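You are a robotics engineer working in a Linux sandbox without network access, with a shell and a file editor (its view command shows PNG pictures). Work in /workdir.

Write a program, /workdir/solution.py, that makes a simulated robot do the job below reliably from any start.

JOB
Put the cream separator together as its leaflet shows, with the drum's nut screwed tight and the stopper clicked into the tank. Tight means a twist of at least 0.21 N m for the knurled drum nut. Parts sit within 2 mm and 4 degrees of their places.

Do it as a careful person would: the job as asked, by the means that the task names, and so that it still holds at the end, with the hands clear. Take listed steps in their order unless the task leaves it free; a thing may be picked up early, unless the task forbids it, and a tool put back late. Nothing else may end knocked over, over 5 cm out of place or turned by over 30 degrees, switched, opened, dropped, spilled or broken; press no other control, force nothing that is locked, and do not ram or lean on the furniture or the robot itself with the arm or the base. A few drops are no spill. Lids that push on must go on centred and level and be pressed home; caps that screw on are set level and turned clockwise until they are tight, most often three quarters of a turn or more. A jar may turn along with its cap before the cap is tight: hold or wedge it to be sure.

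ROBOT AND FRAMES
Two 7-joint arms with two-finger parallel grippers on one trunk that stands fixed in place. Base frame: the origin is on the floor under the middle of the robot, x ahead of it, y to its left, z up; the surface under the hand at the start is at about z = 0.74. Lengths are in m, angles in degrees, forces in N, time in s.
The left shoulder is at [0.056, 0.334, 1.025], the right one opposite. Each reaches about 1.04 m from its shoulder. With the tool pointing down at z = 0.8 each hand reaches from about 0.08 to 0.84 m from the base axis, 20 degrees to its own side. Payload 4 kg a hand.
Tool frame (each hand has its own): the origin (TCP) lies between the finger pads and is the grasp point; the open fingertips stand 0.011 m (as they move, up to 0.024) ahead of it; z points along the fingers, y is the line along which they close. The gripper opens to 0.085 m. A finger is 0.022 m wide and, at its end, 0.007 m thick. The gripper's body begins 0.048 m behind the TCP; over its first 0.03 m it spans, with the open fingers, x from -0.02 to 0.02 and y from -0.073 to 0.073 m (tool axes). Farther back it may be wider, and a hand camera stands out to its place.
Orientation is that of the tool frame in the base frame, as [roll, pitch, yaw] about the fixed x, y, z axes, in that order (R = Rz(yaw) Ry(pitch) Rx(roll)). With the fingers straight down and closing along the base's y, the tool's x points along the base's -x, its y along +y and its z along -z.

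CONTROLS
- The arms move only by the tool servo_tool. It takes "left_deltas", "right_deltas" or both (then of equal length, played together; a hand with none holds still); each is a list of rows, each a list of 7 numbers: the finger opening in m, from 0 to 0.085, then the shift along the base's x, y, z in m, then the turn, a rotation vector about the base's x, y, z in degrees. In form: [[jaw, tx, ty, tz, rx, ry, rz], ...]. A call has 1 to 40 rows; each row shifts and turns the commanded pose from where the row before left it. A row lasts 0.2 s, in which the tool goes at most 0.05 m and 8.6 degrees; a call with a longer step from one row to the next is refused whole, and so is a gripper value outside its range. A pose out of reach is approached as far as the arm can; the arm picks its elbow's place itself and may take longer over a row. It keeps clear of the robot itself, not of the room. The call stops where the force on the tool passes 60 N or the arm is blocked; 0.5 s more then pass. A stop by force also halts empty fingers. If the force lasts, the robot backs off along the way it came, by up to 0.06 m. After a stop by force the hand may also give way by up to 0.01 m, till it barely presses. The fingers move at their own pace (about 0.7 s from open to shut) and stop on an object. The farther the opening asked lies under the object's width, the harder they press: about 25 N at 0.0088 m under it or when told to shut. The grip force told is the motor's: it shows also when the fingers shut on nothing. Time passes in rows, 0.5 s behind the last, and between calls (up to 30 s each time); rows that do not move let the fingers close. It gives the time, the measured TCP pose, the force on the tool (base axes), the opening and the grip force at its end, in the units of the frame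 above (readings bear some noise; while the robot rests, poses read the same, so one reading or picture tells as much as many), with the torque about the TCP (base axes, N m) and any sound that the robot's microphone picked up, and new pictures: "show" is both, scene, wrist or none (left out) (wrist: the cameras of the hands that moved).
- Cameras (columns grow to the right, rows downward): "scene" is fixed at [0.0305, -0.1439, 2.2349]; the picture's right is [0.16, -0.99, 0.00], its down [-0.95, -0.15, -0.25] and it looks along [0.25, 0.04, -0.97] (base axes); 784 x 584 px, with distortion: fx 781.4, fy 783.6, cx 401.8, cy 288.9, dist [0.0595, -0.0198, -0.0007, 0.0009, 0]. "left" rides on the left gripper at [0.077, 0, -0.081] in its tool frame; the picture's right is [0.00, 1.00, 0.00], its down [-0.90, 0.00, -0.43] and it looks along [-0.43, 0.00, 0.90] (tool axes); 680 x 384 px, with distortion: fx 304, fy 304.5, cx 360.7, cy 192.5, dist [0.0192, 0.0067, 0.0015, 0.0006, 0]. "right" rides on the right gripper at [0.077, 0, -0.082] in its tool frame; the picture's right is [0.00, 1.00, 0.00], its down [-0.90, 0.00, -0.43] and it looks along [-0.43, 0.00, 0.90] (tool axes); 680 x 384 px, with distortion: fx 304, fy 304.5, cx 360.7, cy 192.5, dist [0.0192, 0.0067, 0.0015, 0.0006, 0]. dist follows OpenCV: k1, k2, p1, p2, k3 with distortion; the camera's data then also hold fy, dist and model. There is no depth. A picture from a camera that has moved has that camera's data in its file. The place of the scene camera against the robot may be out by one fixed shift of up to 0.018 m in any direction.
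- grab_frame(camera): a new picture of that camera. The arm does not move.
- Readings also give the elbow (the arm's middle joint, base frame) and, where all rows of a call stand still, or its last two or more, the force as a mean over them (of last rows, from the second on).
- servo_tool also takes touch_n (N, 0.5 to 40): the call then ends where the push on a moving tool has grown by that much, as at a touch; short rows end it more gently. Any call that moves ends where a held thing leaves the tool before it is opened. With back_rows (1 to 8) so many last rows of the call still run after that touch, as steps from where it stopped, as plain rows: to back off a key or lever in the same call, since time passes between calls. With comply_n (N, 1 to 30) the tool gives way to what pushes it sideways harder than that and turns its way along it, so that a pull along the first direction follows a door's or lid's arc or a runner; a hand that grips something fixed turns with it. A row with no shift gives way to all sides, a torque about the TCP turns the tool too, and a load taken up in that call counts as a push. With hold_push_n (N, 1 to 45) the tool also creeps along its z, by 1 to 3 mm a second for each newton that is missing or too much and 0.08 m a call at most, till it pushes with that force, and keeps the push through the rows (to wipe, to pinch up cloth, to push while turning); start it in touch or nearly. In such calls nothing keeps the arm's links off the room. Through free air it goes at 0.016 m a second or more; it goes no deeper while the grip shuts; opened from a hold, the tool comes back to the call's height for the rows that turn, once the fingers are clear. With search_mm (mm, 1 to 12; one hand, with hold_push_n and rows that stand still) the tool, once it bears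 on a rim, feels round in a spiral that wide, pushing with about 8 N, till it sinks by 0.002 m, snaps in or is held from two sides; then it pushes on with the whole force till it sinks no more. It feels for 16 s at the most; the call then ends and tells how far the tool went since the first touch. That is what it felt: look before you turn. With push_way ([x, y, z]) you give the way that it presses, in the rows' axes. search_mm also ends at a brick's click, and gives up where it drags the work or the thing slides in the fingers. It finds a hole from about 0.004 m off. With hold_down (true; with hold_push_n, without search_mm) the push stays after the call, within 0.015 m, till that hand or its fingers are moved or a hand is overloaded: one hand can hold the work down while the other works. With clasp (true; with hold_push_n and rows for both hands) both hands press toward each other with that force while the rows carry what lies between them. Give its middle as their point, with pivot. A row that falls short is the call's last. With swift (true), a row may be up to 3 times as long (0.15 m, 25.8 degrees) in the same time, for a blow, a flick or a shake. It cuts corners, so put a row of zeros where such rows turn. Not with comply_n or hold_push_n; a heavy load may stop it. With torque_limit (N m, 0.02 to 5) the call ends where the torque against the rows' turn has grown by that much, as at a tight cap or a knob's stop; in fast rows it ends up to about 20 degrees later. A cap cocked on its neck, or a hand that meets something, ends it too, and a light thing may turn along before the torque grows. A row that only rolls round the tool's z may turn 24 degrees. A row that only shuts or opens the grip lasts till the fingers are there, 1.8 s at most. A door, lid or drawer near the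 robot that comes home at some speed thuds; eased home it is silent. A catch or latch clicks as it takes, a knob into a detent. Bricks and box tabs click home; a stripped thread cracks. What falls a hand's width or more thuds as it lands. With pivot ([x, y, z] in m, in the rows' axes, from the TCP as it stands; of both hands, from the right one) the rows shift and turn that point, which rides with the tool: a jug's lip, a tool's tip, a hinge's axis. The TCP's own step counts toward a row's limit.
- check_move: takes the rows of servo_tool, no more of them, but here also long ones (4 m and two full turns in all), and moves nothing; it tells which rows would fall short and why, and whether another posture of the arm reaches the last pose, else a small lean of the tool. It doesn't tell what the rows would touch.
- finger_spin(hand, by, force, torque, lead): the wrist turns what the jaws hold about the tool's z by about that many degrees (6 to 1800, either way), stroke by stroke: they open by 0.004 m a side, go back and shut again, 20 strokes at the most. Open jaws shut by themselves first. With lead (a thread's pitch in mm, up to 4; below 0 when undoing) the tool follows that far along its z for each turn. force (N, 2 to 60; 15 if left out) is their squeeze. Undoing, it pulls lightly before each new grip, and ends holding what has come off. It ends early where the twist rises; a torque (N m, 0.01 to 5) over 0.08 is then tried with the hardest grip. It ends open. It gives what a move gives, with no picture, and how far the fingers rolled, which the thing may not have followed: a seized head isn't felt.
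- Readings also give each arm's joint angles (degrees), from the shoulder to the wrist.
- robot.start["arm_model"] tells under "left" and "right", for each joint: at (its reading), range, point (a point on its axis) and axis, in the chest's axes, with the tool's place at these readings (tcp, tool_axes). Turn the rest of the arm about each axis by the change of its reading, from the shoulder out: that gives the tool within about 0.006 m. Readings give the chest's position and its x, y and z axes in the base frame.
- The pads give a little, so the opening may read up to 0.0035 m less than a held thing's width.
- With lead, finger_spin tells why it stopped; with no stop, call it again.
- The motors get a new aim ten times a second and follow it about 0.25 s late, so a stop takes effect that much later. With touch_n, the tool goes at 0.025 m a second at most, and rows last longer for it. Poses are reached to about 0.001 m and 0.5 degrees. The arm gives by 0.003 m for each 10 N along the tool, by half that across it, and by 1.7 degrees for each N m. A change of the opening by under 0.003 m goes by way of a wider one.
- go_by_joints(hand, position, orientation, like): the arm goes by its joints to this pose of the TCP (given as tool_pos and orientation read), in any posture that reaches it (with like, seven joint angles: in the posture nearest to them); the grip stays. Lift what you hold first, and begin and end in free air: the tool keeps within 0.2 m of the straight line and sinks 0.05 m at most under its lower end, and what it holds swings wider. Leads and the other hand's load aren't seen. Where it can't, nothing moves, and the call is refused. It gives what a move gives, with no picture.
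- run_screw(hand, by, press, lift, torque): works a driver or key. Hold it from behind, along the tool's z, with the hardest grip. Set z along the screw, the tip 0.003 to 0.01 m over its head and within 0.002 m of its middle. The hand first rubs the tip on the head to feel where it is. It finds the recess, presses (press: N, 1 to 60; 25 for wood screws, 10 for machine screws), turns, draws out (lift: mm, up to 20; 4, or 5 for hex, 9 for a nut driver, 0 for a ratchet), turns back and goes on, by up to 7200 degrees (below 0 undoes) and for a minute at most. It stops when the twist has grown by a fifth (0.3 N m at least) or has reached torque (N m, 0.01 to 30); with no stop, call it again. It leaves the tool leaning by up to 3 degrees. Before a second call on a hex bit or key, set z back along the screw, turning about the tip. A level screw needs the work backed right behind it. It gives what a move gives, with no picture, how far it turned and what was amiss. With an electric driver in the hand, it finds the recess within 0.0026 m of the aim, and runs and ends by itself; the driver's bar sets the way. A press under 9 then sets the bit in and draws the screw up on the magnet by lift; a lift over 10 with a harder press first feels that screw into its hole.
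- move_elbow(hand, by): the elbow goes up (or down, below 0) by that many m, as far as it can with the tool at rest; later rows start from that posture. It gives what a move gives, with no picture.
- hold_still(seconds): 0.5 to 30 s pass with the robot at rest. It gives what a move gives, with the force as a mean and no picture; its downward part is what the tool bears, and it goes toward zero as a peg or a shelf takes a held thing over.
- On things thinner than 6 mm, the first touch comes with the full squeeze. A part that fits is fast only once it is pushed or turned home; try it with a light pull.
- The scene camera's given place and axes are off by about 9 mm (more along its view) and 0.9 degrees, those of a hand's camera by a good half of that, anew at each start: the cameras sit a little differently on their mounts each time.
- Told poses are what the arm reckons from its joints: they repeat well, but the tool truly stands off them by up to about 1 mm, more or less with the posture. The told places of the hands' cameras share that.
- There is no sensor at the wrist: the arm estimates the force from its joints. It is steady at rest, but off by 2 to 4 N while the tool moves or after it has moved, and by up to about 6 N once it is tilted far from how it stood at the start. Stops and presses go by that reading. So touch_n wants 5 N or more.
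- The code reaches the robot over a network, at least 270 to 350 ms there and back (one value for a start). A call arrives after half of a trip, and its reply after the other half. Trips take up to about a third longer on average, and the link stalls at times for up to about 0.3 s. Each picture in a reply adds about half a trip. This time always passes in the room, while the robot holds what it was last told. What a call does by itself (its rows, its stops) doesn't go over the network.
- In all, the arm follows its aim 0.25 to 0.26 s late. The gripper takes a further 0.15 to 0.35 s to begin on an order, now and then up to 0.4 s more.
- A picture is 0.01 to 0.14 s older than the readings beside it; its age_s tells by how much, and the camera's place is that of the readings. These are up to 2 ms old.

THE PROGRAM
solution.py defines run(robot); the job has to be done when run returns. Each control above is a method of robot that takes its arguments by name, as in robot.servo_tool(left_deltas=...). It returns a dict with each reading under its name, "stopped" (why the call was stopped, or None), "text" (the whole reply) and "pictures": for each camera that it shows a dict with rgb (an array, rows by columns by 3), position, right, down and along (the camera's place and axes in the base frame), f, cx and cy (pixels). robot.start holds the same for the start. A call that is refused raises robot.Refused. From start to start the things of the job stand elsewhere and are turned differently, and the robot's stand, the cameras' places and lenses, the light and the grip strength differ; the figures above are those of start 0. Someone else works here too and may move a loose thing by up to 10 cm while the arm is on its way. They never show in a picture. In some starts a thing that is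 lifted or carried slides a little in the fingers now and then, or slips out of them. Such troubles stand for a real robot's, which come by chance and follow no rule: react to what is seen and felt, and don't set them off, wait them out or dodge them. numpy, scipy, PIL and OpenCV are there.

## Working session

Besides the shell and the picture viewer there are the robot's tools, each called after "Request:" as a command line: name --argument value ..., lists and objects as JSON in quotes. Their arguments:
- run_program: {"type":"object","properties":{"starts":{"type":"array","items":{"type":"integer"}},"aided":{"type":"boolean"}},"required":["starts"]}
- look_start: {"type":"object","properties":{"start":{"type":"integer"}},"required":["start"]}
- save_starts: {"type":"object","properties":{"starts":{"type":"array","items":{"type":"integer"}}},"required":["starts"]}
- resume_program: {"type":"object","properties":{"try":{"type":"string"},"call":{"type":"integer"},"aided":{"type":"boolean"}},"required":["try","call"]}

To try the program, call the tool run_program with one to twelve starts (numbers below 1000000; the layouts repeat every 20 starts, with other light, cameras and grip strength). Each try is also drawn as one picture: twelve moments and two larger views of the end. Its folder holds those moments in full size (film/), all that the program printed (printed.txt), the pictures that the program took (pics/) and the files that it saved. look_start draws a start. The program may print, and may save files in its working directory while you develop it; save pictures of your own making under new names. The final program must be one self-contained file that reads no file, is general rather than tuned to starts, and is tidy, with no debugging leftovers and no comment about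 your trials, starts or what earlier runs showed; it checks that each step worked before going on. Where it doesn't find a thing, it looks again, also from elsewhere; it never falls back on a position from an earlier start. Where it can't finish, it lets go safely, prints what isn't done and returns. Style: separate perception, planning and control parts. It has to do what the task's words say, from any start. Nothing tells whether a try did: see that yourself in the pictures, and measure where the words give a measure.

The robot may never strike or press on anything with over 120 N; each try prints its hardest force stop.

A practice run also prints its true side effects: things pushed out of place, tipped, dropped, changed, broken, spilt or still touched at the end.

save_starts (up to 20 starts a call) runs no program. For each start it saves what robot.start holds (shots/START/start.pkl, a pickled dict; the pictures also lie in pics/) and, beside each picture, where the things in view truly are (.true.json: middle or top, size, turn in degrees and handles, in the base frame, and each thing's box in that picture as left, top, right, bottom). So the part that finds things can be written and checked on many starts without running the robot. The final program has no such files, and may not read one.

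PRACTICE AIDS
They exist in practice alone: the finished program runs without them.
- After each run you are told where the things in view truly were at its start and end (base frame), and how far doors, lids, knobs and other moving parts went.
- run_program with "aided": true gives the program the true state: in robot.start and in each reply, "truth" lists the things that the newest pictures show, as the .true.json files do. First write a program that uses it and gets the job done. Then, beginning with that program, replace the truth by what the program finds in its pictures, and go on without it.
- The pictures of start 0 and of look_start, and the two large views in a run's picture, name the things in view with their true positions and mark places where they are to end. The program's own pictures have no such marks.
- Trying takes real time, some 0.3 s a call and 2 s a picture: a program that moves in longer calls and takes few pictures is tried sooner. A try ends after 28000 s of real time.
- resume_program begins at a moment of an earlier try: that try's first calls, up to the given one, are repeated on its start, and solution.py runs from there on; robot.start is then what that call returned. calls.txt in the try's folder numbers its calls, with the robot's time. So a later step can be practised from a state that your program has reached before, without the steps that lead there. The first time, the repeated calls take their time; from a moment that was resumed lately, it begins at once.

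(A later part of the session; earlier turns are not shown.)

```bash
cd /workdir; cat src/30_fit.py src/40_find.py src/42_scan.py
```

```text
# ----------------------------------------------------------------------------------------------
# Perception: matching models to pictures
# ----------------------------------------------------------------------------------------------

def hides(body, points, eye):
    """Which of the points the body's turned surface hides from the eye."""
    shape = body.shape
    start = body.local(points)
    ray = unit(body.local(eye) - start)
    (nr, nz), level = shape.normals.T, (shape.normals * shape.section).sum(1)
    rest, climb = level - nz * start[:, 2:], nz * ray[:, 2:]
    a = nr ** 2 * (ray[:, :2] ** 2).sum(1)[:, None] - climb ** 2
    b = nr ** 2 * (ray[:, :2] * start[:, :2]).sum(1)[:, None] + rest * climb
    c = nr ** 2 * (start[:, :2] ** 2).sum(1)[:, None] - rest ** 2
    root = np.sqrt(np.maximum(b * b - a * c, 0))
    t = (-b + np.array([root, -root])) / np.where(np.abs(a) < 1e-12, 1e-12, a)
    hit = start[:, None] + t[..., None] * ray[:, None]
    offset = np.stack([np.hypot(hit[..., 0], hit[..., 1]), hit[..., 2]], -1) - shape.section
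    share = (offset * shape.sides).sum(-1) / (shape.sides ** 2).sum(-1)
    on_side = (np.abs((offset * shape.normals).sum(-1)) < 1e-6) & (share >= 0) & (share <= 1)
    return (on_side & (t > 0.5 * MM) & (t < np.linalg.norm(points - eye, axis=1)[:, None])).any((0, 2))


def uncovered(points, view, bodies):
    """Which of the points none of the bodies hides."""
    middles = np.array([body.middle for body in bodies]) - view.eye
    sizes = np.array([body.shape.radius ** 2 + body.shape.height ** 2 / 4 for body in bodies])
    crossed = (middles ** 2).sum(1) - (unit(points - view.eye) @ middles.T) ** 2 < sizes
    seen = np.ones(len(points), bool)
    for i in np.flatnonzero(crossed.any(0)):
        near = seen & crossed[:, i]
        seen[near] = ~hides(bodies[i], points[near], view.eye)
    return seen


def along(start, end, spacing):
    count = int(np.linalg.norm(end - start) / spacing) + 1
    return start + (np.arange(count)[:, None] + 0.5) / count * (end - start), np.tile(unit(end - start), (count, 1))


def outline(body, view, others=(), lines=True):
    """Points and tangents, in the body's frame, of its edges and silhouette that the view shows."""
    shape, eye = body.shape, body.local(view.eye)
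    spacing = max(2 * MM, shape.radius / 9)
    corners = shape.circles if body.tilt < 30 else np.vstack([shape.section, shape.section[:1]])
    runs = [along(*line, spacing / 2) for line in shape.lines] if lines else []
    for radius, z in corners[:len(shape.section)][corners[:len(shape.section), 0] > 0]:
        angles = np.linspace(0, 360, max(12, int(2 * np.pi * radius / spacing)), endpoint=False)
        runs.append((radius * heading(angles) + z * UP, heading(angles + 90)))
    for a, b, (nr, nz) in zip(corners, corners[1:], shape.normals):
        facing = (nr * a[0] + nz * (a[1] - eye[2])) / (max(nr, 1e-6) * np.hypot(*eye[:2]) + 1e-12)
        if nr > 0 and abs(facing) < 1 and abs(a[1] - b[1]) > 3 * MM:
            for way in heading(azimuth(eye) + np.degrees(np.arccos(facing)) * np.array([-1, 1])):
                runs.append(along(a[0] * way + a[1] * UP, b[0] * way + b[1] * UP, spacing))
    points, tangents = (np.vstack(column) for column in zip(*runs))
    seen = uncovered(body.world(points), view, [body, *others])
    return points[seen], tangents[seen]


def edge_scores(body, views, shifts, others=()):
    """For each shift of the body, how well (0 to 1) its outline lies on edges in the views."""
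    total, count = np.zeros(len(shifts)), np.full(len(shifts), 10.0)
    for view in views:
        points, tangents = outline(body, view, others, lines=False)
        points = body.world(points)
        normals = view.across(points, tangents @ body.R.T)[1]
        ways = np.round(azimuth(normals) / 180 * EDGE_WAYS).astype(int) % EDGE_WAYS
        spots = view.spots(points, shifts)
        free = view.free.take(spots)
        total += (view.edges.take(spots + ways * view.free.size) * free).sum(1) / 255
        count += free.sum(1)
    return total / count


def best_shift(body, views, shifts, others=()):
    scores = edge_scores(body, views, shifts, others)
    return replace(body, p=body.p + shifts[scores.argmax()], match=scores.max())


@dataclass
class Sighting:
    """Outline points of a body (in its frame) paired with the edges that a view shows next to them."""
    view: View
    points: np.ndarray
    pixels: np.ndarray
    normals: np.ndarray
    weights: np.ndarray

    def errors(self, body, mount=None):
        return ((self.view.project(body.world(self.points), mount) - self.pixels) * self.normals).sum(1)


def sight(body, views, reach, others=(), lines=True):
    found = []
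    for view in views:
        points, tangents = outline(body, view, others, lines)
        seen = view.sees(body.world(points))
        points, tangents = points[seen], tangents[seen]
        if len(points) >= 8:
            pixels, normals = view.across(body.world(points), tangents @ body.R.T)
            offsets, weights = view.find_edges(pixels, normals, reach)
            found.append(Sighting(view, points, pixels + offsets[:, None] * normals, normals, weights))
    return found


def robust_step(errors, weights, pull, spread, scale):
    """The parameter step that best zeroes errors(step), outliers aside, held to `pull` by `spread`."""
    start = errors(np.zeros(len(spread)))
    J = np.array([(errors(step) - start) / 1e-6 for step in 1e-6 * np.eye(len(spread))]).T
    prior, step = 4.0 / spread ** 2, np.zeros(len(spread))
    for _ in range(5):
        w = weights / (1 + ((start + J @ step) / scale) ** 2) ** 2
        step = np.linalg.solve((J.T * w) @ J + np.diag(prior), prior * pull - (J.T * w) @ start)
    return step


def fit(body, views, spread, others=(), reaches=(4, 3, 2, 2), lines=True):
    """Moves the body onto the views' edges; `spread` tells how far (m, m, m, degrees...) it may be off."""
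    spread = np.maximum(np.r_[spread[:3], np.radians(spread[3:])], 1e-6)
    gone = np.zeros(6)
    for reach in reaches:
        sightings = sight(body, views, reach, others, lines)
        if not sightings:
            return replace(body, match=0.0)
        weights = np.concatenate([s.weights for s in sightings])

        def errors(step):
            moved = body.moved(step)
            return np.concatenate([s.errors(moved) for s in sightings])

        step = robust_step(errors, weights, -gone, spread, reach / 2)
        match = (weights * np.exp(-0.5 * errors(step) ** 2)).sum() / (len(weights) + 10)
        body, gone = replace(body.moved(step), match=match), gone + step
    return body


# ----------------------------------------------------------------------------------------------
# Perception: finding things
# ----------------------------------------------------------------------------------------------

TILE = 0.06


def learn_table(view):
    """Takes the camera's hue of the table from the brown that the view shows on it."""
    points = grid(0.25, 0.01) + [0.5, 0, TABLE]
    hue = view.hue.reshape(-1, 2)[view.spots(points[view.sees(points)])]
    for reach in (0.15, 0.08):
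        near = np.linalg.norm(hue - view.camera.table_hue, axis=1) < reach
        if near.sum() > 50:
            view.camera.table_hue = np.median(hue[near], 0)
    view.update()


def paint_scores(body, views, shifts, others=(), weights=None):
    """For each shift of the body, the share of its surface that shows its paint, or the mean of the pixels' weights."""
    total, count, points = np.zeros(len(shifts)), np.full(len(shifts), 20.0), body.skin
    for view, weight in zip(views, weights or [view.paint[body.shape.paint] for view in views]):
        spots = view.spots(points[uncovered(points, view, [body, *others])], shifts)
        total += weight.take(spots).sum(1)
        count += view.free.take(spots).sum(1)
    return total / count


def calibrate(views, housing):
    """Sets the mount of the views' camera so that they agree on the housing, which is returned."""
    camera = views[0].camera
    showing = [view for view in views if view.sees(housing.skin).mean() > 0.6]
    spread = np.r_[0.02, 0.02, np.full(3, 6 * MM), np.radians(np.full(3, 0.6))]
    for half_width in (0.03, 0.008, 0.002):
        sightings = []
        for view in showing:
            alone = best_shift(housing, [view], grid(half_width, half_width / 14, half_width * np.linspace(-0.7, 0.7, 9)))
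            alone = fit(alone, [view], (0.005, 0.005, 0.005, 0, 0, 0), reaches=(2, 2), lines=False)
            if alone.match > 0.25:
                sightings += sight(alone, [view], 1.5, lines=False)
        if len(sightings) < 3:
            return None
        weights = np.concatenate([s.weights for s in sightings])
        for scale in (30, 8, 2, 0.7):
            def errors(step):
                moved = replace(housing, p=housing.p + np.r_[step[:2], 0])
                return np.concatenate([s.errors(moved, camera.mount + step[2:]) for s in sightings])

            step = robust_step(errors, weights, -np.r_[0, 0, camera.mount], spread, scale)
            housing, camera.mount = replace(housing, p=housing.p + np.r_[step[:2], 0]), camera.mount + step[2:]
        for view in views:
            view.update()
    return fit(housing, showing, (0.002, 0.002, 0, 0, 0, 0), reaches=(2,), lines=False)


def aim_lugs(housing, views):
    """Turns the housing to where the views show its two lugs, the front one toward the robot."""
    views = nearest_views(views, housing.skin)
    turned = [fit(replace(housing, R=turn("z", yaw)), views, (0, 0, 0, 0, 0, 4), reaches=(4, 2)) for yaw in range(-60, 61, 5)]
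    return fit(max(turned, key=lambda body: body.match), views, (0, 0, 0, 0, 0, 2))


def spot_housing(views):
    """A first, rough place of the housing from any one of the views, or None."""
    best = None
    for view, centre in product(views, grid(0.36, 3 * TILE) + [0.55, 0, TABLE]):
        body, shifts = Body(HOUSING, centre), grid(1.5 * TILE, 0.01)
        blue = shifts[paint_scores(body, [view], shifts) > 0.45]
        if len(blue):
            shifts = np.unique(np.round((blue[:, None] + grid(0.0025, 0.0025, (-0.008, 0, 0.008))) / 0.0025).reshape(-1, 3), axis=0)
            found = best_shift(body, [view], shifts * 0.0025)
            best = found if best is None or found.match > best.match else best
    return best and Body(HOUSING, at_height(best.p, TABLE), match=best.match)



class Room:
    """The bare table, the walls at its back and right, and the leaflet, as the views show them."""
    CELL = 0.005
    LEAFLET_WIDTH, LEAFLET_HEIGHT, LEAFLET_DEPTH, LEAFLET_SLOPE = 0.42, 0.27, 0.2, 60

    def __init__(self, views):
        cells = grid(0.65, self.CELL) + [0.65, 0, TABLE]
        count = round(np.sqrt(len(cells)))
        votes = sum(view.shows("wood", cells).astype(int) for view in views)
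        self.corner, self.map = cells[0], (votes > 1).reshape(count, count)
        x, y = cells[::count, 0], cells[:count, 1]
        self.right = y[np.argmax(self.map[(x > 0.42) & (x < 0.9)].mean(0) > 0.15)]
        self.back = x[::-1][np.argmax(self.map[::-1, (y > self.right) & (y < self.right + 0.3)].mean(1) > 0.15)]
        self.leaflet_p, self.leaflet_R = self.find_leaflet()

    @property
    def leaflet_face(self):
        slant = turn("y", 90 - self.LEAFLET_SLOPE)
        half, length = self.LEAFLET_WIDTH / 2 + 0.01, self.LEAFLET_HEIGHT / slant[2, 2]
        return self.leaflet_p + box_corners((-0.01, -half, 0), (0, half, length)) @ (self.leaflet_R @ slant).T

    def bare(self, points):
        index = np.clip(np.round((points - self.corner) / self.CELL).astype(int), 0, len(self.map) - 1)
        return self.map[index[..., 0], index[..., 1]]

    def free(self, bodies):
        """Counts the table under and just behind these bodies as bare."""
        cells = grid(0.65, self.CELL) + [0.65, 0, TABLE + 0.015]
        for body in bodies:
            covered = (level_distance(cells, body.p) < body.shape.radius + 0.02) | (body.gap(cells) < 0.02)
            self.map |= covered.reshape(self.map.shape)

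    def find_leaflet(self):
        """The middle and axes of its foot: a covered strip with bare table before it and at its ends."""
        half = self.LEAFLET_WIDTH / 2
        inside = np.array(list(product((0.008, 0.05, 0.1), np.linspace(0.008 - half, half - 0.008, 15), [0])))
        outside = np.array([*product([-0.008], np.linspace(-half, half, 30), [0]),
                            *product((0.0, 0.01, 0.02, 0.03), (-half - 0.02, half + 0.02), [0])])
        feet = grid(0.25, self.CELL) + [self.back - 0.27, 0.15, TABLE]
        turns = [turn("z", yaw) for yaw in range(-30, 31, 3)]
        scores = np.array([self.bare(feet[:, None] + outside @ R.T).mean(1) - self.bare(feet[:, None] + inside @ R.T).mean(1)
                           for R in turns])
        which, where = np.unravel_index(scores.argmax(), scores.shape)
        return feet[where], turns[which]

    def gap(self, points):
        """How far the points are from the walls and the leaflet."""
        deep, aside, high = np.moveaxis((points - self.leaflet_p) @ self.leaflet_R, -1, 0)
        slope = np.radians(self.LEAFLET_SLOPE)
        out = np.array([high * np.cos(slope) - deep * np.sin(slope), deep - self.LEAFLET_DEPTH,
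                        np.abs(aside) - self.LEAFLET_WIDTH / 2, high - self.LEAFLET_HEIGHT])
        leaflet = np.hypot(np.maximum(out[[0, 1, 3]].max(0), 0), np.maximum(out[2], 0)) + np.minimum(out.max(0), 0)
        return np.minimum(leaflet, np.minimum(points[..., 1] - self.right, self.back - points[..., 0]))

    def tiles(self, centre=(0.6, 0), half_width=0.6):
        """Middles of the squares around the centre where a part may stand."""
        tiles = grid(half_width, TILE) + at_height(centre, TABLE)
        return tiles[(self.gap(tiles) > -TILE / 2) & (tiles[:, 0] > 0.22) & (tiles[:, 1] < 0.62)]


BOARD, RAILS, PEGS = TABLE + 0.0095, TABLE + 0.0195, TABLE + 0.0245


class Ground:
    """The table top and the drying board, whose place the discs on its pegs give away."""
    PEG_PLACES = np.array(list(product((-0.1, -0.01), (-0.095, 0, 0.095), [0])))
    BOXES = np.array([[(-145, -145, -10), (145, 145, 0)], *([(x - 3, 53, 0), (x + 3, 137, 10)] for x in (70, 110))]) * MM

    def __init__(self, discs):
        places = np.array([at_height(disc.p, BOARD) for disc in discs])

        def misfit(board):
            apart = level_distance(places[:, None], board[0] + self.PEG_PLACES @ board[1].T)
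            return np.minimum(apart.min(1), 0.01).sum()

        turns = [turn("z", yaw) for yaw in np.arange(-40, 40, 0.5)]
        self.p, self.R = min(((p - R @ peg, R) for p, R, peg in product(places, turns, self.PEG_PLACES)), key=misfit)
        self.pegs = [Body(PEG, self.p + self.R @ place) for place in self.PEG_PLACES]

    def board_gap(self, points):
        return np.min([box_gap((points - self.p) @ self.R, *box) for box in self.BOXES], 0)

    def level(self, points):
        """The height of the table or the board under the points."""
        return np.where(box_gap((points * [1, 1, 0] + BOARD * UP - self.p) @ self.R, *self.BOXES[0]) < 1e-6, BOARD, TABLE)

    def gap(self, points):
        gap = np.minimum(points[:, 2] - TABLE, self.board_gap(points))
        low = gap < 0.09
        gap[low] = np.min([gap[low], *(peg.gap(points[low]) for peg in self.pegs)], 0)
        return gap


RESTS = {BASE: (BOARD, TABLE), HOOD: (BOARD, TABLE), RING: (RAILS,), DISC: (PEGS,), PARTING: (PEGS,)}
GOOD_MATCH, FAIR_MATCH, CLOSE_MATCH = 0.58, 0.5, 0.42


def nearest_views(views, points, count=6):
    """The views that show the points best."""
    shares = [view.sees(points).mean() for view in views]
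    ranked = sorted((np.linalg.norm(view.eye - points.mean(0)) / share, i)
                    for i, (view, share) in enumerate(zip(views, shares)) if share > 0)
    return [views[i] for _, i in ranked[:count]]


def scan(shape, views, tiles, heights, others):
    """Places in the tiles where the views show the shape's paint and edges, the likeliest first."""
    found, middle = [], np.mean(heights)
    for tile in tiles:
        body, shifts = Body(shape, at_height(tile, middle)), grid(TILE / 2, 0.005)
        apart = [max(shape.radius, o.shape.radius) + 0.5 * min(shape.radius, o.shape.radius) for o in others]
        shifts = shifts[(level_distance(tile + shifts[:, None], np.array([o.p for o in others])) > apart).all(1)]
        around = tile + grid(TILE / 2 + shape.radius, 0.004, (body.skin[:, 2].mean() - TABLE,))
        near = nearest_views(views, tile + grid(TILE / 2, TILE / 2, (shape.height,)), 5)
        if len(shifts) and sum(view.shows(shape.paint, around).sum() > 15 for view in near) > len(near) / 2:
            shifts = shifts[paint_scores(body, near, shifts, others) > 0.48]
            if len(shifts):
                shifts = (shifts[:, None] + grid(0.0017, 0.0017, heights - middle)).reshape(-1, 3)
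                found.append(best_shift(body, near, shifts, others))
    found.sort(key=lambda body: -body.match)
    return [body for i, body in enumerate(found) if all(level_distance(body.p, b.p) > shape.radius for b in found[:i])]


def aim_channel(spout, views, others):
    """Turns a spout to where the views show its channel."""
    floor = np.array(list(product(np.linspace(0.075, 0.125, 6), (-0.005, 0.005), [0.012])))
    yaws = np.arange(0, 360, 2.0)
    points = np.array([spout.p + floor @ (spout.R @ turn("z", yaw)).T for yaw in yaws]).reshape(-1, 3)
    hits, count = np.zeros(len(points)), np.full(len(points), 0.5)
    for view in views:
        seen = view.sees(points) & uncovered(points, view, [spout, *others])
        hits, count = hits + (seen & view.shows(spout.shape.paint, points)), count + seen
    for other in others:
        hits[level_distance(points, other.p) < other.shape.radius] = 0
    scores = hits.reshape(len(yaws), -1).sum(1) / count.reshape(len(yaws), -1).sum(1)
    scores = sum(np.roll(scores, k) for k in range(-2, 3))
    return replace(spout, R=spout.R @ turn("z", yaws[scores.argmax()]))


def shows_channel(body, views, others):
    """Whether the views show enough of a spout's channel to tell how it is turned."""
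    if not body.shape.lines.size:
        return False
    points = body.world(np.vstack([along(*line, 0.005)[0] for line in body.shape.lines]))
    return any((view.sees(points) & uncovered(points, view, [body, *others])).mean() > 0.35 for view in views)


def trim_channel(body, views, others, lead=0.0):
    """Turns a spout onto the close-lying edges of its channel, if one turn matches better than the rest by that lead."""
    if not shows_channel(body, views, others):
        return body
    turned = (replace(body, R=body.R @ turn("z", yaw)) for yaw in np.arange(-9, 9.1, 1.5))
    fits = [fit(start, views, (0.0005, 0.0005, 0.0003, 0, 0, 1), others, reaches=(2, 1.5)) for start in turned]
    best = max(fits, key=lambda spout: spout.match)
    clear = all(spout.match <= best.match - lead for spout in fits if abs(wrap(spout.yaw - best.yaw)) > 1)
    return best if clear else body


def settle(body, views, others):
    """The body fitted closely; one that fits badly may lean on the board's edge."""
    views = nearest_views(views, body.skin)
    best = fit(body, views, (0.004, 0.004, 0, 0, 0, 0), others, lines=False)
    if body.shape.lines.size:
        return trim_channel(aim_channel(best, views, others), views, others)
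    if body.shape in (BASE, HOOD) and len(views) > 1:
        middle = at_height(body.p, (TABLE + BOARD) / 2)
        leaning = [best_shift(Body(body.shape, middle, rotvec_matrix(np.radians(9) * heading(way))), views,
                              grid(0.014, 0.002), others) for way in np.arange(0, 360, 30.0)]
        leaning = fit(max(leaning, key=lambda b: b.match), views, (0.004, 0.004, 0.003, 4, 4, 0), others)
        if leaning.tilt > 2.5 and leaning.match > best.match:
            return leaning
    return best


def find(shape, views, tiles, others, count):
    """Up to `count` bodies of that shape that stand in the tiles."""
    rough = scan(shape, views, tiles, np.array(RESTS.get(shape, [TABLE])), others)
    found = [settle(body, views, others) for body in rough[:count + 3] if body.match > 0.25]
    if shape is PARTING:
        found = [body for body in found if body.match > 0.85 * settle(Body(DISC, body.p), views, others).match]
    return sorted((body for body in found if body.match > GOOD_MATCH), key=lambda body: -body.match)[:count]
```

```bash
cd /workdir; cat src/44_track.py src/46_fallen.py; cat dev/build.sh; ls dev; cat dev/slips.py dev/crash.py dev/lg.sh dev/lib.py; ls dev/*.py | head -80
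```

```text
def refind(body, views, others):
    """The body fitted anew near where it was, or None if the views don't show it there."""
    near = best_shift(body, views, grid(0.012, 0.001), others)
    near = fit(near, views, (0.002, 0.002, 0.0003, 0, 0, 0), others, lines=False)
    return trim_channel(near, views, others) if near.match > CLOSE_MATCH else None


def fit_freely(body, views, others, firmness=1):
    """Fits place and tilt. A single view tells depth badly, so a known height and tilt should be kept firmly."""
    spread = (0.002, 0.002, *np.divide((0.002, 2, 2), firmness), 0)
    return fit(body, views, spread, others, reaches=(5, 4, 3, 2, 2), lines=False)


def likeliest(expected, rivals, views, others):
    """The body fitted near where it is expected, unless one of the rivals fits clearly better."""
    def merit(body):
        apart = np.linalg.norm(body.middle - expected.middle) / MM + angle_between(body.R[:, 2], expected.R[:, 2])
        return body.match + 0.4 * paint_scores(body, views, UNMOVED, others)[0] - 0.006 * min(apart, 15)

    near = fit_freely(expected, views, others, firmness=4)
    far = max((fit_freely(body, views, others) for body in sorted(rivals, key=lambda body: -body.match)[:5]), key=merit)
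    return far if merit(far) > merit(near) + 0.03 else near


def find_held(expected, view, pads, swing):
    """A held body's pose; it may have slid along the pads, or swung about their middle by that many degrees."""
    slides = grid(0.016, 0.001, np.arange(-0.014, 0.036, 0.001))
    slides = slides[slides[:, 1] == 0] @ view.tool_R.T
    swings = rotvec_matrix(np.radians(np.arange(-swing, swing + 1, 3.0))[:, None] * view.tool_R[:, 1])
    rivals = [best_shift(Body(expected.shape, pads + R @ (expected.p - pads), R @ expected.R), [view], slides) for R in swings]
    return trim_channel(likeliest(expected, rivals, [view], ()), [view], (), lead=0.025)


def over_the_post(target, view, bearer, others):
    """The target moved onto the post or pin in the middle of the bearer, as this view shows it."""
    post = fit(bearer, [view], (0.002, 0.002, 0, 0, 0, 0), others)
    trusted = post.match > CLOSE_MATCH and level_distance(post.p, target.p) < 0.004
    return replace(target, p=at_height(post.p, target.p[2])) if trusted else target


def find_set_down(target, views, others):
    """A body's pose near its target, where it may have come to rest too high or askew."""
    leans = [np.eye(3), *rotvec_matrix(np.radians(6) * heading(np.arange(0, 360, 45.0)))]
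    shifts = grid(0.005, 0.001, np.arange(-0.005, 0.013, 0.001))
    rivals = [best_shift(replace(target, R=R @ target.R), views, shifts, others) for R in leans]
    return trim_channel(likeliest(target, rivals, views, others), views, others)


def in_place(body, target):
    off = body.middle - target.middle
    turned = body.shape.lines.size and abs(wrap(body.yaw - target.yaw)) > 2.2
    return np.hypot(*off[:2]) < 0.0022 and -0.002 < off[2] < 0.0032 and body.tilt < 3 and not turned


def unexplained(view, paint, world, others):
    """For each pixel: 1 where it shows the paint against the table, less where something known may account for that."""
    weights = np.ones(view.size[::-1], np.float32)
    covers = [(0.25 if other.shape.paint in (paint, "grey") else 0.5, hull) for other in others for hull in other.hulls]
    if paint in ("grey", "black"):
        behind = view.on_table()
        weights *= world.room.bare(behind) & (behind[..., 0] > world.front - 0.05)
        covers.append((0.0, world.room.leaflet_face))
    for weight, hull in sorted(covers, key=lambda cover: -cover[0]):
        cv2.fillConvexPoly(weights, cv2.convexHull(view.project(hull).clip(-9999, 9999).astype(np.int32)), weight)
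    return weights * view.paint[paint]


def blurred(weights, view, size, place):
    """The weights averaged over what looks that large at the place."""
    pixels = 1 + int(size * view.focal[0] / np.linalg.norm(view.eye - place))
    return cv2.blur(weights, (pixels, pixels))


def stray_places(shape, views, weights, points):
    """Those of the points, well apart, about which the views agree on unexplained paint; the likeliest first."""
    votes, seen = np.ones(len(points)), np.zeros(len(points))
    for view, weight in zip(views, weights):
        spots = view.spots(points)
        free = view.free.take(spots)
        votes *= np.where(free, 0.003 + blurred(weight ** 2, view, 1.2 * shape.span, points.mean(0)).take(spots), 1)
        seen += free
    votes = np.where(seen > 1, votes ** (1 / np.maximum(seen, 1)) * seen / (seen + 1), 0)
    while votes.max() > 0.012:
        place = points[votes.argmax()]
        votes[level_distance(points, place) < 1.2 * shape.span] = 0
        yield place


def poses_about(shape, middle, views, weights, others):
    """For each way that its axis may point, the pose near that middle that the views bear out best."""
    step = shape.span / 8
    coarse, fine = grid(7 * step, step, np.arange(-7, 8) * step), grid(step / 3, step / 3, np.arange(-1, 2) * step / 3)
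    weights = [blurred(np.maximum(weight, 0.25 * view.paint[shape.paint]), view, step, middle)
               for view, weight in zip(views, weights)]
    for i in range(160):
        R = turn("z", 137.5 * i) @ turn("y", np.degrees(np.arccos(1 - i / 79.5)))
        body = Body(shape, middle - R[:, 2] * shape.height / 2, R)
        shifts = coarse[coarse[:, 2] + body.bottom > TABLE - step]
        if len(shifts):
            shifts = shifts[np.argsort(-paint_scores(body, views, shifts, (), weights))[:30]]
            yield best_shift(body, views, (shifts[:, None] + fine).reshape(-1, 3), others)


def fit_fallen(body, views, others):
    """Fits the whole pose from a rough one. A part that is alike on both faces stands on the lower one."""
    body = fit(body, views, (0.005, 0.005, 0.005, 10, 10, 10), others, reaches=(8, 6, 4, 3, 2, 2, 2), lines=False)
    if body.shape in (RING, NUT) and body.tilt > 90:
        body = replace(body, p=body.world(body.shape.height * UP), R=body.R @ turn("x", 180))
    return body


def mistaken(body, others, reach):
    """Whether one of the others looks like the body and is that close to its pose."""
    return any(other.shape.paint == body.shape.paint and abs(other.shape.radius - body.shape.radius) < MM
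               and np.linalg.norm(other.p - body.p) < reach for other in others)


def has_room(body, others):
    """Whether the body could be there, and isn't one of the others."""
    points = body.world(body.shape.skin)
    free = all(np.quantile(other.gap(points), 0.02) > -0.004 for other in others)
    return free and body.bottom > TABLE - 0.004 and not mistaken(body, others, 0.002)


def find_fallen(shape, views, world, others, centre, half_width, guesses):
    """A part in any pose within that square, or at one of the guesses; else None."""
    weights = {view: unexplained(view, shape.paint, world, others) for view in views}
    points = grid(half_width, 0.006, np.arange(0.006, world.top[2] + shape.span - TABLE + 0.03, 0.008)) + at_height(centre, TABLE)
    points = points[(points[:, 2] < TABLE + 0.13) | (level_distance(points, world.top) < 0.08)]
    points = points[(world.room.gap(points) > 0) & (points[:, 0] > world.front - 0.1)]
    found = []

    def weigh(starts, near):
        for body in (fit_fallen(start, near, others) for start in starts):
            if body.match > CLOSE_MATCH and has_room(body, others):
                found.append((body.match + 0.4 * paint_scores(body, near, UNMOVED, others, [weights[v] for v in near])[0], body))

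    weigh(guesses, views)
    for middle in islice(stray_places(shape, views, weights.values(), points), 4):
        near = nearest_views(views, middle + grid(shape.span, shape.span), 4)
        rough = sorted(poses_about(shape, middle, near, [weights[view] for view in near], others), key=lambda body: -body.match)
        weigh(islice((body for body in rough if not mistaken(body, others, 0.006)), 16), near)
        if any(merit > 0.92 and body.match > 0.68 for merit, body in found):
            break
    return max(found, key=lambda pair: pair[0])[1] if found else None


def measure(body, views, world, others):
    """A rough pose fitted to close views, or None if they don't bear it out; near enough to upright is upright."""
    body = fit_fallen(best_shift(body, views, grid(0.005, 0.001, np.arange(-0.005, 0.0051, 0.001)), others), views, others)
    if body.tilt < 12:
        level = world.ground.level(body.p)
        upright = Body(body.shape, at_height(body.p, level if abs(body.p[2] - level) < 0.003 else body.p[2]))
        body = likeliest(upright, [body], views, others) if not body.shape.lines.size else body
    if body.shape.lines.size:
        body = trim_channel(aim_channel(body, views, others), views, others)
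    return body if body.match > FAIR_MATCH and has_room(body, others) else None
#!/bin/bash
# usage: dev/build.sh [RESUME_STATE|-] [STOP] [extra.py]
cd /workdir; cat src/*.py dev/harness.py > solution.py
R=${1:--}; if [ "$R" = "-" ]; then echo "RESUME = None" >> solution.py; else echo "RESUME = '/workdir/$R'" >> solution.py; fi
echo "STOP = ${2:-99}" >> solution.py
[ -n "$3" ] && cat $3 >> solution.py
python -m py_compile solution.py && echo built
base.py
build.sh
collect.py
crash.py
dl.py
drops.py
ed.py
exp.py
exp81.py
g1.py
g2.py
g3.py
g4.py
g5.py
g6.py
geo.py
harness.py
kin.py
lg.sh
lib.py
lib0.py
mont.py
probe.py
slips.py
src_016
src_017
src_019
sv.py
t1.py
t10.py
t11.py
t12.py
t13.py
t14.py
t15.py
t16.py
t2.py
t20.py
t21.py
t22.py
t23.py
t24.py
t25.py
t26.py
t26s.py
t27.py
t28.py
t3.py
t30.py
t31.py
t32.py
t33.py
t34.py
t35.py
t36.py
t37.py
t38.py
t39.py
t4.py
t40.py
t41.py
t5.py
t6.py
t7.py
t8.py
t9.py
x.py
import os
_start = int(re.search(r'start(\d+)', os.getcwd())[1]) if (re := __import__('re')).search(r'start(\d+)', os.getcwd()) else None
_left = {}
_lift = Job.lift
def _lf(s):
    arm = s.arm; k = id(s.part); _left.setdefault(k, DROPS.get(s.part.shape, 0))
    if _left[k] <= 0 or s.part.tilt > 20 or (s.part.shape is DISC and s.part.p[2] < .76): return _lift(s)
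    _left[k] -= 1; log('INJECT', s.part.shape.name)
    P = arm.rows(arm.aim.shifted(HOVER * UP), 0.012); arm.follow(P[:3]); arm.jaw = arm.grip.opening; arm.follow(P[3:]); arm.set_jaw(arm.grip.shut); s.check_grip()
Job.lift = _lf
def _run(robot):
    global DROPS
    job = Job(robot); job.survey(); w = job.world
    outer = int(abs(job.arms[0].camera.mount[0]) * 1e7) % 2 if _start is None else _start % 2
    log('MODE', outer, os.getcwd())
    try:
        if outer:
            DROPS = {BLUE: 1, YELLOW: 1, CHAMBER: 1, FLOAT: 2, TANK: 1, STOPPER: 3}
            job.world = world_at(w, 10)
            for step in STEPS[10:]: job.do_step(step)
        else:
            DROPS = {BASE: 1, RING: 1, DISC: 1, PARTING: 1, HOOD: 1, NUT: 1}
            for step in STEPS[:9]: job.do_step(step)
    except (Unfinished, Setback, robot.Refused) as e: print('STOPPED', e)
    job.finish()
_run2 = run
def run(robot):
    _run2(robot); raise RuntimeError('experiment only')
#!/bin/bash
# dev/lg.sh RUN_startK FROMCALL TOCALL
awk -v a=$2 -v b=${3:-99999} '($1+0>=a && $1+0<=b) || !($1 ~ /^[0-9]+$/)' /workdir/runs/$1/log.txt | sed -e 's/stopped in row \([0-9]*\) ([a-z]* hand): the force on the tool changed.*\(heard.*\)/T\1 \2/' -e 's/stopped in row \([0-9]*\) ([a-z]* hand): the force on the tool changed.*/T\1/' -e "s/servo_tool //" -e "s/{'touch_n': 6}//" -e 's/  */ /g' -e 's/ ref\[.*//' -e 's/yaw-*0.0 //' | cut -c1-${W:-175}
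import glob,pickle,json,sys,time
for _f in sorted(glob.glob('/workdir/src/*.py')): exec(compile(open(_f).read(),_f,'exec'))
np.set_printoptions(precision=1,suppress=True,linewidth=170)
def start(i): return pickle.load(open(f'/workdir/shots/{i}/start.pkl','rb'))
def view_of(d,side,cam=None):
    return View(d['pictures'][side],cam or Camera(),np.array(d[side+'_tool_pos']),Rotation.from_euler('xyz',d[side+'_orientation'],degrees=True).as_matrix(),d[side+'_gripper_width'])
def pkl_view(f,cam,w=0.085):
    d=pickle.load(open(f,'rb'));v=View(d['pic'],cam,d['p'],d['R'],d.get('w',w));v.truth=d.get('truth');return v
def draw(v,bodies=(),scale=2,others=(),mask=True,gamma=.8,crop=None):
    im=cv2.resize((255*(v.rgb/255.)**gamma).astype('uint8'),None,fx=scale,fy=scale,interpolation=cv2.INTER_CUBIC)
    if mask:
        m=cv2.resize(v.free.astype('uint8'),None,fx=scale,fy=scale,interpolation=cv2.INTER_NEAREST)
        cv2.drawContours(im,cv2.findContours(m,cv2.RETR_LIST,cv2.CHAIN_APPROX_NONE)[0],-1,(255,0,255),1)
    for b in bodies:
        P,T=outline(b,v,[o for o in list(others)+list(bodies) if o is not b])
        for p in v.project(b.world(P))[v.sees(b.world(P))]: cv2.circle(im,tuple(int(x) for x in ((p+.5)*scale-.5)*16),14,(0,255,0),-1,cv2.LINE_AA,4)
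    if crop is not None:
        c=(v.project(crop[0])*scale).astype(int);r=crop[1];im=cv2.copyMakeBorder(im,r,r,r,r,0);c=np.clip(c,0,v.size*scale);im=im[c[1]:c[1]+2*r,c[0]:c[0]+2*r]
    return np.ascontiguousarray(im[::-1,::-1])
def sheet(ims,cols,out='/workdir/v/m.png',labels=None):
    ims=list(ims)
    if labels:
        for im,l in zip(ims,labels): cv2.putText(im,str(l),(4,16),0,.5,(255,255,0),1)
    ims+=[ims[0]*0]*(-len(ims)%cols)
    cv2.imwrite(out,np.vstack([np.hstack(ims[i:i+cols]) for i in range(0,len(ims),cols)])[:,:,::-1])
TN={'drum base':BASE,'red sealing ring':RING,'cone disc':DISC,'white parting disc':PARTING,'drum hood':HOOD,'blue skim milk spout':BLUE,'yellow cream spout':YELLOW,'white float chamber':CHAMBER,'red float':FLOAT,'milk tank':TANK,'knurled drum nut':NUT,'tank stopper':STOPPER}
def tbody(t):
    sh=TN[t['name']];c=np.array(t['centre'],float);c[2]=t['foot_top_z'][0]
    if sh in(BLUE,YELLOW): c-=0.0355*heading(float(t['yaw']))
    b=Body(sh,c,turn('z',t['yaw']));b.ttilt=t['tilt'];return b
def truth(i):
    seen={}
    for f in glob.glob(f'/workdir/shots/{i}/**/*.true.json',recursive=True):
        for t in json.load(open(f))['things']: seen[(t['name'],tuple(t['centre']))]=t
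    return [tbody(t) for t in seen.values() if t['name'] in TN]
SURV=sorted(glob.glob('/workdir/runs/01[34]_*/survey.pkl'))
def load_survey(f):
    d=pickle.load(open(f,'rb'));cams={k:Camera() for k in SIDES};V={}
    for k in SIDES:
        v0=view_of(d['start'],k,cams[k]);learn_table(v0)
        V[k]=[v0]+[view_of(r,k,cams[k]) for s,p,R,r in d['shots'] if s==k and np.linalg.norm(r[k+'_tool_pos']-p)<.01]
    T={}
    for r in [d['start']]+[s[3] for s in d['shots']]:
        for t in r['truth']: T[(t['name'],tuple(np.round(np.array(t['centre'])/.02)))]=t
    return d,V,list(T.values())

def cal_survey(f):
    cal=pickle.load(open('/workdir/v/cal.pkl','rb'))
    d,V,T=load_survey(f);views=[]
    for k in SIDES:
        if (f,k) not in cal: continue
        V[k][0].camera.mount=cal[f,k][0]
        for v in V[k]: v.update();v.side=k
        views+=V[k]
    H=Body(HOUSING,np.mean([cal[f,k][1] for k in SIDES if (f,k) in cal],0))
    return d,views,[tbody(t) for t in T if t['name'] in TN],H
SH={s.name:s for s in (HOUSING,BASE,RING,DISC,PARTING,HOOD,NUT,BLUE,YELLOW,CHAMBER,FLOAT,TANK,STOPPER,PEG)}
def found_of(n): return [Body(SH[a],p,R) for a,p,R in pickle.load(open(f'/workdir/v/found{n}.pkl','rb'))]
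import zlib,io,builtins
builtins._G=globals()
class _U(pickle.Unpickler):
    def persistent_load(s,k): return None if k=='robot' else SH[k]
def zload(f): return _U(io.BytesIO(zlib.decompress(open(f,'rb').read()))).load()
def zview(run,n):
    d=zload(f'/workdir/runs/{run}/view{n:03d}.z');v=View(d['pic'],Camera(d['mount'],d['hue']),d['p'],d['R'],d['w']);v.d=d;v.n=n;return v
def true_of(v,b):
    o=[]
    for t in v.d['truth'] or []:
        if TN.get(t['name']) is b.shape:
            c=np.array(t['centre'],float)
            if b.shape in (BLUE,YELLOW): c-=0.0355*heading(float(t['yaw']))
            o.append((np.linalg.norm(b.world(UP*b.shape.height/2)-c),c,t))
    return min(o,key=lambda x:x[0])[1:] if o else (None,None)
def mid(b): return b.world(UP*b.shape.height/2)
import re
def logged(pattern,key):
    for f in sorted(glob.glob(f'/workdir/runs/{pattern}/log.txt')):
        for l in open(f):
            m=re.search(key+r' v([\d,]+)',l)
            if m: yield f.split('/')[-2],[int(x) for x in m[1].split(',')],l
dev/base.py
dev/collect.py
dev/crash.py
dev/dl.py
dev/drops.py
dev/ed.py
dev/exp.py
dev/exp81.py
dev/g1.py
dev/g2.py
dev/g3.py
dev/g4.py
dev/g5.py
dev/g6.py
dev/geo.py
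dev/harness.py
dev/kin.py
dev/lib.py
dev/lib0.py
dev/mont.py
dev/probe.py
dev/slips.py
dev/sv.py
dev/t1.py
dev/t10.py
dev/t11.py
dev/t12.py
dev/t13.py
dev/t14.py
dev/t15.py
dev/t16.py
dev/t2.py
dev/t20.py
dev/t21.py
dev/t22.py
dev/t23.py
dev/t24.py
dev/t25.py
dev/t26.py
dev/t26s.py
dev/t27.py
dev/t28.py
dev/t3.py
dev/t30.py
dev/t31.py
dev/t32.py
dev/t33.py
dev/t34.py
dev/t35.py
dev/t36.py
dev/t37.py
dev/t38.py
dev/t39.py
dev/t4.py
dev/t40.py
dev/t41.py
dev/t5.py
dev/t6.py
dev/t7.py
dev/t8.py
dev/t9.py
dev/x.py
```

```bash
cd /workdir; cat dev/harness.py; cat dev/drops.py; cat dev/t40.py; ls runs/022_start90; grep -n -i "no clear\|stopped on\|SETBACK\|PLAN" runs/022_start90/log.txt | cut -c1-220 | head -60
```

```text
# ---- dev harness ----
import pickle, time, sys, traceback, zlib, io
np.set_printoptions(precision=1, suppress=True, linewidth=200)
_LOG = open('log.txt', 'w')
_S = dict(calls=0, t=0.0, n=0, job=None, truth=[])
_TN = {'drum base': BASE, 'red sealing ring': RING, 'cone disc': DISC, 'white parting disc': PARTING, 'drum hood': HOOD, 'blue skim milk spout': BLUE, 'yellow cream spout': YELLOW, 'white float chamber': CHAMBER, 'red float': FLOAT, 'milk tank': TANK, 'knurled drum nut': NUT, 'tank stopper': STOPPER}
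_SH = {s.name: s for s in (HOUSING, PEG, *_TN.values())}
def log(*a):
    _LOG.write(f"{_S['calls']:3d} {_S['t']:5.0f} " + ' '.join(str(x) for x in a) + '\n'); _LOG.flush()
_print = print
def print(*a):
    log('PRINT', *a); _print(*a)
def _truth(b):
    o = []
    for t in _S['truth']:
        if _TN.get(t['name']) is b.shape:
            c = np.array(t['centre'], float)
            if b.shape in (BLUE, YELLOW): c -= 0.0355 * heading(float(t['yaw']))
            e = b.middle - c
            o.append((np.linalg.norm(e), f"err{e*1000} ttilt{t['tilt']}" + (f" yerr{wrap(b.yaw-t['yaw']):.1f}" if b.shape.lines.size else '')))
    return min(o)[1] if o else ''
def _b(b): return 'None' if b is None else f"{b.shape.name} {b.p*1000} tilt{b.tilt:.1f} yaw{b.yaw:.1f} m{b.match:.2f} {_truth(b)}"
class _Robot:
    def __init__(s, r): s._r = r; s.start = r.start; s.Refused = r.Refused
    def __getattr__(s, k):
        f = getattr(s._r, k)
        def g(**kw):
            d = f(**kw); _S['calls'] += 1; _S['t'] = d.get('t', _S['t'])
            if d.get('truth'): _S['truth'] = d['truth']
            side = kw.get('hand') or ('left' if 'left_deltas' in kw else 'right')
            extra = [l for l in d['text'].split('\n') if not l.startswith(('t:', 'left', 'right', 'chest', 'stopped'))]
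            if d['stopped'] or extra or k != 'servo_tool' or 'hold_push_n' in kw:
                log('   ', k, side, {a: b for a, b in kw.items() if a in ('touch_n', 'hold_push_n', 'search_mm', 'by')}, np.array(d[side + '_tool_pos']) * 1000, 'w%.1f' % (d[side + '_gripper_width'] * 1000), (d['stopped'] or '')[:110], *[e[:160] for e in extra])
            return d
        return g
class _P(pickle.Pickler):
    def persistent_id(s, o):
        if isinstance(o, Shape): return o.name
        if isinstance(o, _Robot): return 'robot'
    def reducer_override(s, o):
        if isinstance(o, type) and o.__name__ in globals() and globals()[o.__name__] is o and o.__module__ == Job.__module__: return (eval, (f"__import__('builtins')._G['{o.__name__}']",))
        return NotImplemented
class _U(pickle.Unpickler):
    def persistent_load(s, k): return _S['robot'] if k == 'robot' else _SH[k]
import builtins; builtins._G = globals()
def _dump(o, name):
    f = io.BytesIO(); _P(f).dump(o); open(name, 'wb').write(zlib.compress(f.getvalue(), 1))
def _load(name): return _U(io.BytesIO(zlib.decompress(open(name, 'rb').read()))).load()
_view = Arm.view
def _v(s):
    v = _view(s); _S['n'] += 1; v.n = _S['n']; j = _S['job']
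    _dump(dict(pic=s.reply['pictures'][s.side], p=s.pose.p, R=s.pose.R, w=s.width, mount=s.camera.mount, hue=s.camera.table_hue, side=s.side, truth=s.reply.get('truth'), held=s.held, axis=s.axis,
               part=j.part, stack=j.world and j.world.stack, loose=j.world and j.world.loose), 'view%03d.z' % v.n)
    return v
Arm.view = _v
def _wrap(name, fmt):
    f = globals()[name]
    def g(*a, **k):
        r = f(*a, **k); log(name, fmt(r, *a)); return r
    globals()[name] = g
_ns = lambda vs: 'v' + ','.join(str(v.n) for v in vs)
_wrap('refind', lambda r, b, vs, o: f"{_ns(vs)} {_b(r)} d{(r.p-b.p)*1000 if r else ''}")
def _fh(r, e, v, pads, *a):
    j = _S['job']; h = in_hand(r, Pose(v.tool_p, v.tool_R)); h0 = in_hand(e, Pose(v.tool_p, v.tool_R))
    return f"v{v.n} {_b(r)} dhand{(h.p-h0.p)*1000} w{j.arm.width*1000:.1f}"
_wrap('find_held', _fh)
_wrap('find_set_down', lambda r, t, vs, o: f"{_ns(vs)} {_b(r)} d{(r.p-t.p)*1000} {'ok' if in_place(r, t) else 'BAD'}")
_wrap('calibrate', lambda r, vs, h: f"{_b(r)} mount{vs[0].camera.mount[:3]*1000}{np.degrees(vs[0].camera.mount[3:])}")
_wrap('aim_lugs', lambda r, *a: _b(r))
_wrap('find', lambda r, sh, vs, *a: f"{sh.name} {len(vs)}v " + ' '.join(f"{b.p*1000}m{b.match:.2f}" + (f't{b.tilt:.0f}' if b.tilt > 1 else '') for b in r))
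def _pl(p, b):
    if not p: return 'None'
    g = carrier(p.held, b)
    return f"{b.shape.name} {p.arm.side} cost{p.cost:.1f} lean{np.degrees(np.arcsin(-g.R[2,0])):.0f} yaw{split_turn(g.R)[0]:.0f}>{split_turn(carrier(p.held,p.target).R)[0]:.0f} to{p.target.p*1000} tt{p.target.tilt:.0f}"
_wrap('choose', lambda r, arms, w, b, *a: _pl(r, b))
_wrap('find_fallen', lambda r, sh, vs, *a: f"{_ns(vs)} {_b(r)} cpu{time.process_time():.0f}")
_wrap('measure', lambda r, b, vs, *a: f"{_ns(vs)} {_b(r)} bot{r and r.bottom*1000}")
_wrap('set_aside', lambda r, arms, w, b: _pl(r, b) + f" cpu{time.process_time():.0f}")
_lower = Job.lower
def _l(s, target, step, feel_about):
    e0 = s.arm.load.p - target.p; r = _lower(s, target, step, feel_about)
    log('lower', r, 'from', e0 * 1000, 'to', (s.arm.load.p - target.p) * 1000, 'q3 %.0f' % s.arm.q[2]); return r
Job.lower = _l
_sj = Arm.set_jaw
def _j(s, o):
    _sj(s, o); log('jaw', '%.0f' % (o * 1000), 'w%.1f' % (s.width * 1000), s.pose.p * 1000, 'f', np.array(s.reply[s.side + '_wrist_force']))
Arm.set_jaw = _j
_cg = Job.check_grip
def _c(s):
    if s.arm.held and not s.arm.grip.holds(s.arm.width): log('LOST w%.1f' % (s.arm.width * 1000), s.arm.pose.p * 1000, s.arm.reply['text'].split('\n')[-1][:150])
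    _cg(s)
Job.check_grip = _c
_do = Job.do_step
def _d(s, step):
    i = STEPS.index(step)
    if i < len(s.world.stack) - 1: return
    for a in s.arms: a.reply = {k: v for k, v in a.reply.items() if k != 'pictures'}
    _dump((s, _S['calls'], _S['n']), 'state%02d.z' % i); log('=== STEP', i, step.shape.name, 'cpu%.0f' % time.process_time())
    if i >= STOP: raise Unfinished('dev stop')
    _do(s, step)
Job.do_step = _d
_init, _survey = Job.__init__, Job.survey
def _i(s, robot):
    if RESUME:
        j, _S['calls'], _S['n'] = _load(RESUME); s.__dict__.update(j.__dict__)
    else: _init(s, robot)
    _S['job'] = s
Job.__init__ = _i
Job.survey = lambda s: None if RESUME else _survey(s)
_run = run
def run(robot):
    _S['robot'] = _Robot(robot)
    try: _run(_S['robot'])
    except Exception: log(traceback.format_exc()); _print(traceback.format_exc()[-600:])
    log('END cpu%.0f' % time.process_time())
def _run(robot):
    job = Job(robot); job.survey(); w = job.world
    rng = np.random.default_rng(int(abs(w.stack[0].p[0]) * 1e7) % 9999)
    log('ground', w.ground.p * 1000, azimuth(w.ground.R[:, 0]))
    todo = [(s, b) for s, b in zip([s for s in STEPS if s.shape is DISC], [b for b in w.loose if b.shape is DISC])][:3]
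    todo += [(s, next(b for b in w.loose if b.shape is s.shape)) for s in STEPS if s.shape is not DISC and (rng.random() < .6 or s.shape in (STOPPER, RING))]
    todo.sort(key=lambda x: STEPS.index(x[0]))
    for step, body in todo:
        job.part = body
        try:
            plan = choose(job.arms, w, body, seat_of(step, w.stack[0]), step)
            if not plan: continue
            job.search = lambda near: (_ for _ in ()).throw(Setback('not there'))
            job.take(lambda: plan); arm = job.arm
            goal = carrier(arm.held, replace(plan.target, p=at_height(plan.target.p, TABLE + step.clear)))
            balls = np.vstack([hand_balls(arm.width), load_balls(arm.held)])
            P = route(arm.kinematics, arm.q, w.room, w.obstacles(body), balls, arm.aim, goal, .035)
            k = int(rng.random() ** 1.5 * len(P) * .8); P = P[:k + 4]; rows = []
            for i, pose in enumerate(P):
                rows.append([float(v) for v in (arm.jaw if i < k else GRIPS[body.shape].opening, *(pose.p - arm.aim.p), *Rotation.from_matrix(pose.R @ arm.aim.R.T).as_rotvec(degrees=True))]); arm.aim = pose
            where = carried(arm.held, P[min(k + 1, len(P) - 1)]).p
            arm.held = None; arm.jaw = GRIPS[body.shape].opening
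            arm.read(robot.servo_tool(left_deltas=rows) if arm.side == 'left' else robot.servo_tool(right_deltas=rows)); arm.aim = arm.pose
            arm.set_jaw(arm.jaw); arm.move(arm.aim.shifted(.05 * UP))
            w.loose.remove(body)
            V = job.look_around(at_height(where, TABLE + .02), .24, 3)
            T = [t for v in V for t in v.truth if _TN.get(t['name']) is body.shape]
            T = [t for t in T if all(np.linalg.norm(np.array(t['centre']) - o.middle) > .004 for o in w.loose if o.shape is body.shape)]
            if not T: log('DROP', body.shape.name, 'v' + ','.join(str(v.n) for v in V), 'unseen', where * 1000); continue
            t = min(T, key=lambda t: np.linalg.norm(t['centre'] - where)); c = np.array(t['centre'])
            body.p = c - UP * body.shape.height / 2 - (.0355 * heading(float(t['yaw'])) if body.shape.lines.size else 0); body.R = turn('z', t['yaw']); w.loose.append(body)
            V += job.look_around(c, .14, 3)
            log('DROP v' + ','.join(str(v.n) for v in V), '|', body.shape.name, '|', *(where * 1000).round(), '|', *(c * 1000), '|', t['tilt'], *t['foot_top_z'])
        except Setback as e:
            log('setback', e); job.let_go()
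_view2 = Arm.view
def _v2(s):
    v = _view2(s); v.truth = s.reply.get('truth') or []; return v
Arm.view = _v2
# planner costs over whole job from logged start states
import sys,glob
src=sys.argv[1]
exec(open('/workdir/dev/lib.py').read().replace('/workdir/src/','/workdir/'+src+'/'))
for f in sorted(glob.glob('/workdir/runs/018_start*/state00.z')+glob.glob('/workdir/runs/019_start*/state00.z')):
    job=zload(f)[0];w0=job.world;o=[];t=time.time()
    for i,st in enumerate(STEPS):
        w=world_at(w0,i);b=next(x for x in w.loose if x.shape is st.shape);p=choose(job.arms,w,b,seat_of(st,w.stack[0]),st)
        o.append('%.1f'%p.cost if p else 'X')
    print(f.split('/')[-2],(w0.stack[0].p[:2]*1000).round(),*o,'%.0fs'%(time.time()-t),flush=True)
calls.txt
film
film.png
log.txt
pics
printed.txt
solution.py
state10.z
state11.z
state12.z
state13.z
state14.z
state15.z
view001.z
view002.z
view003.z
view004.z
view005.z
view006.z
view007.z
view008.z
view009.z
view010.z
view011.z
view012.z
view013.z
view014.z
view015.z
view016.z
view017.z
view018.z
view019.z
view020.z
view021.z
view022.z
view023.z
view024.z
view025.z
view026.z
view027.z
view028.z
view029.z
view030.z
view031.z
view032.z
view033.z
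view034.z
view035.z
view036.z
view037.z
view038.z
view039.z
view040.z
view041.z
view042.z
view043.z
view044.z
view045.z
view046.z
view047.z
view048.z
view049.z
view050.z
view051.z
view052.z
view053.z
view054.z
view055.z
view056.z
view057.z
view058.z
view059.z
view060.z
view061.z
view062.z
view063.z
view064.z
view065.z
view066.z
view067.z
view068.z
view069.z
view070.z
view071.z
view072.z
view073.z
view074.z
view075.z
view076.z
view077.z
view078.z
view079.z
view080.z
view081.z
view082.z
view083.z
view084.z
view085.z
view086.z
view087.z
view088.z
view089.z
view090.z
view091.z
view092.z
view093.z
view094.z
view095.z
view096.z
view097.z
view098.z
view099.z
view100.z
view101.z
view102.z
view103.z
47: 53   200 PRINT float chamber: there is no clear way for the hand; trying again
57: 73   257 PRINT float chamber: there is no clear way for the hand; trying again
64: 84   294 PRINT float chamber: there is no clear way for the hand; trying again
70: 94   329 PRINT float chamber: the hand was stopped on its way; trying again
75:103   363 PRINT float chamber: the hand was stopped on its way; trying again
```

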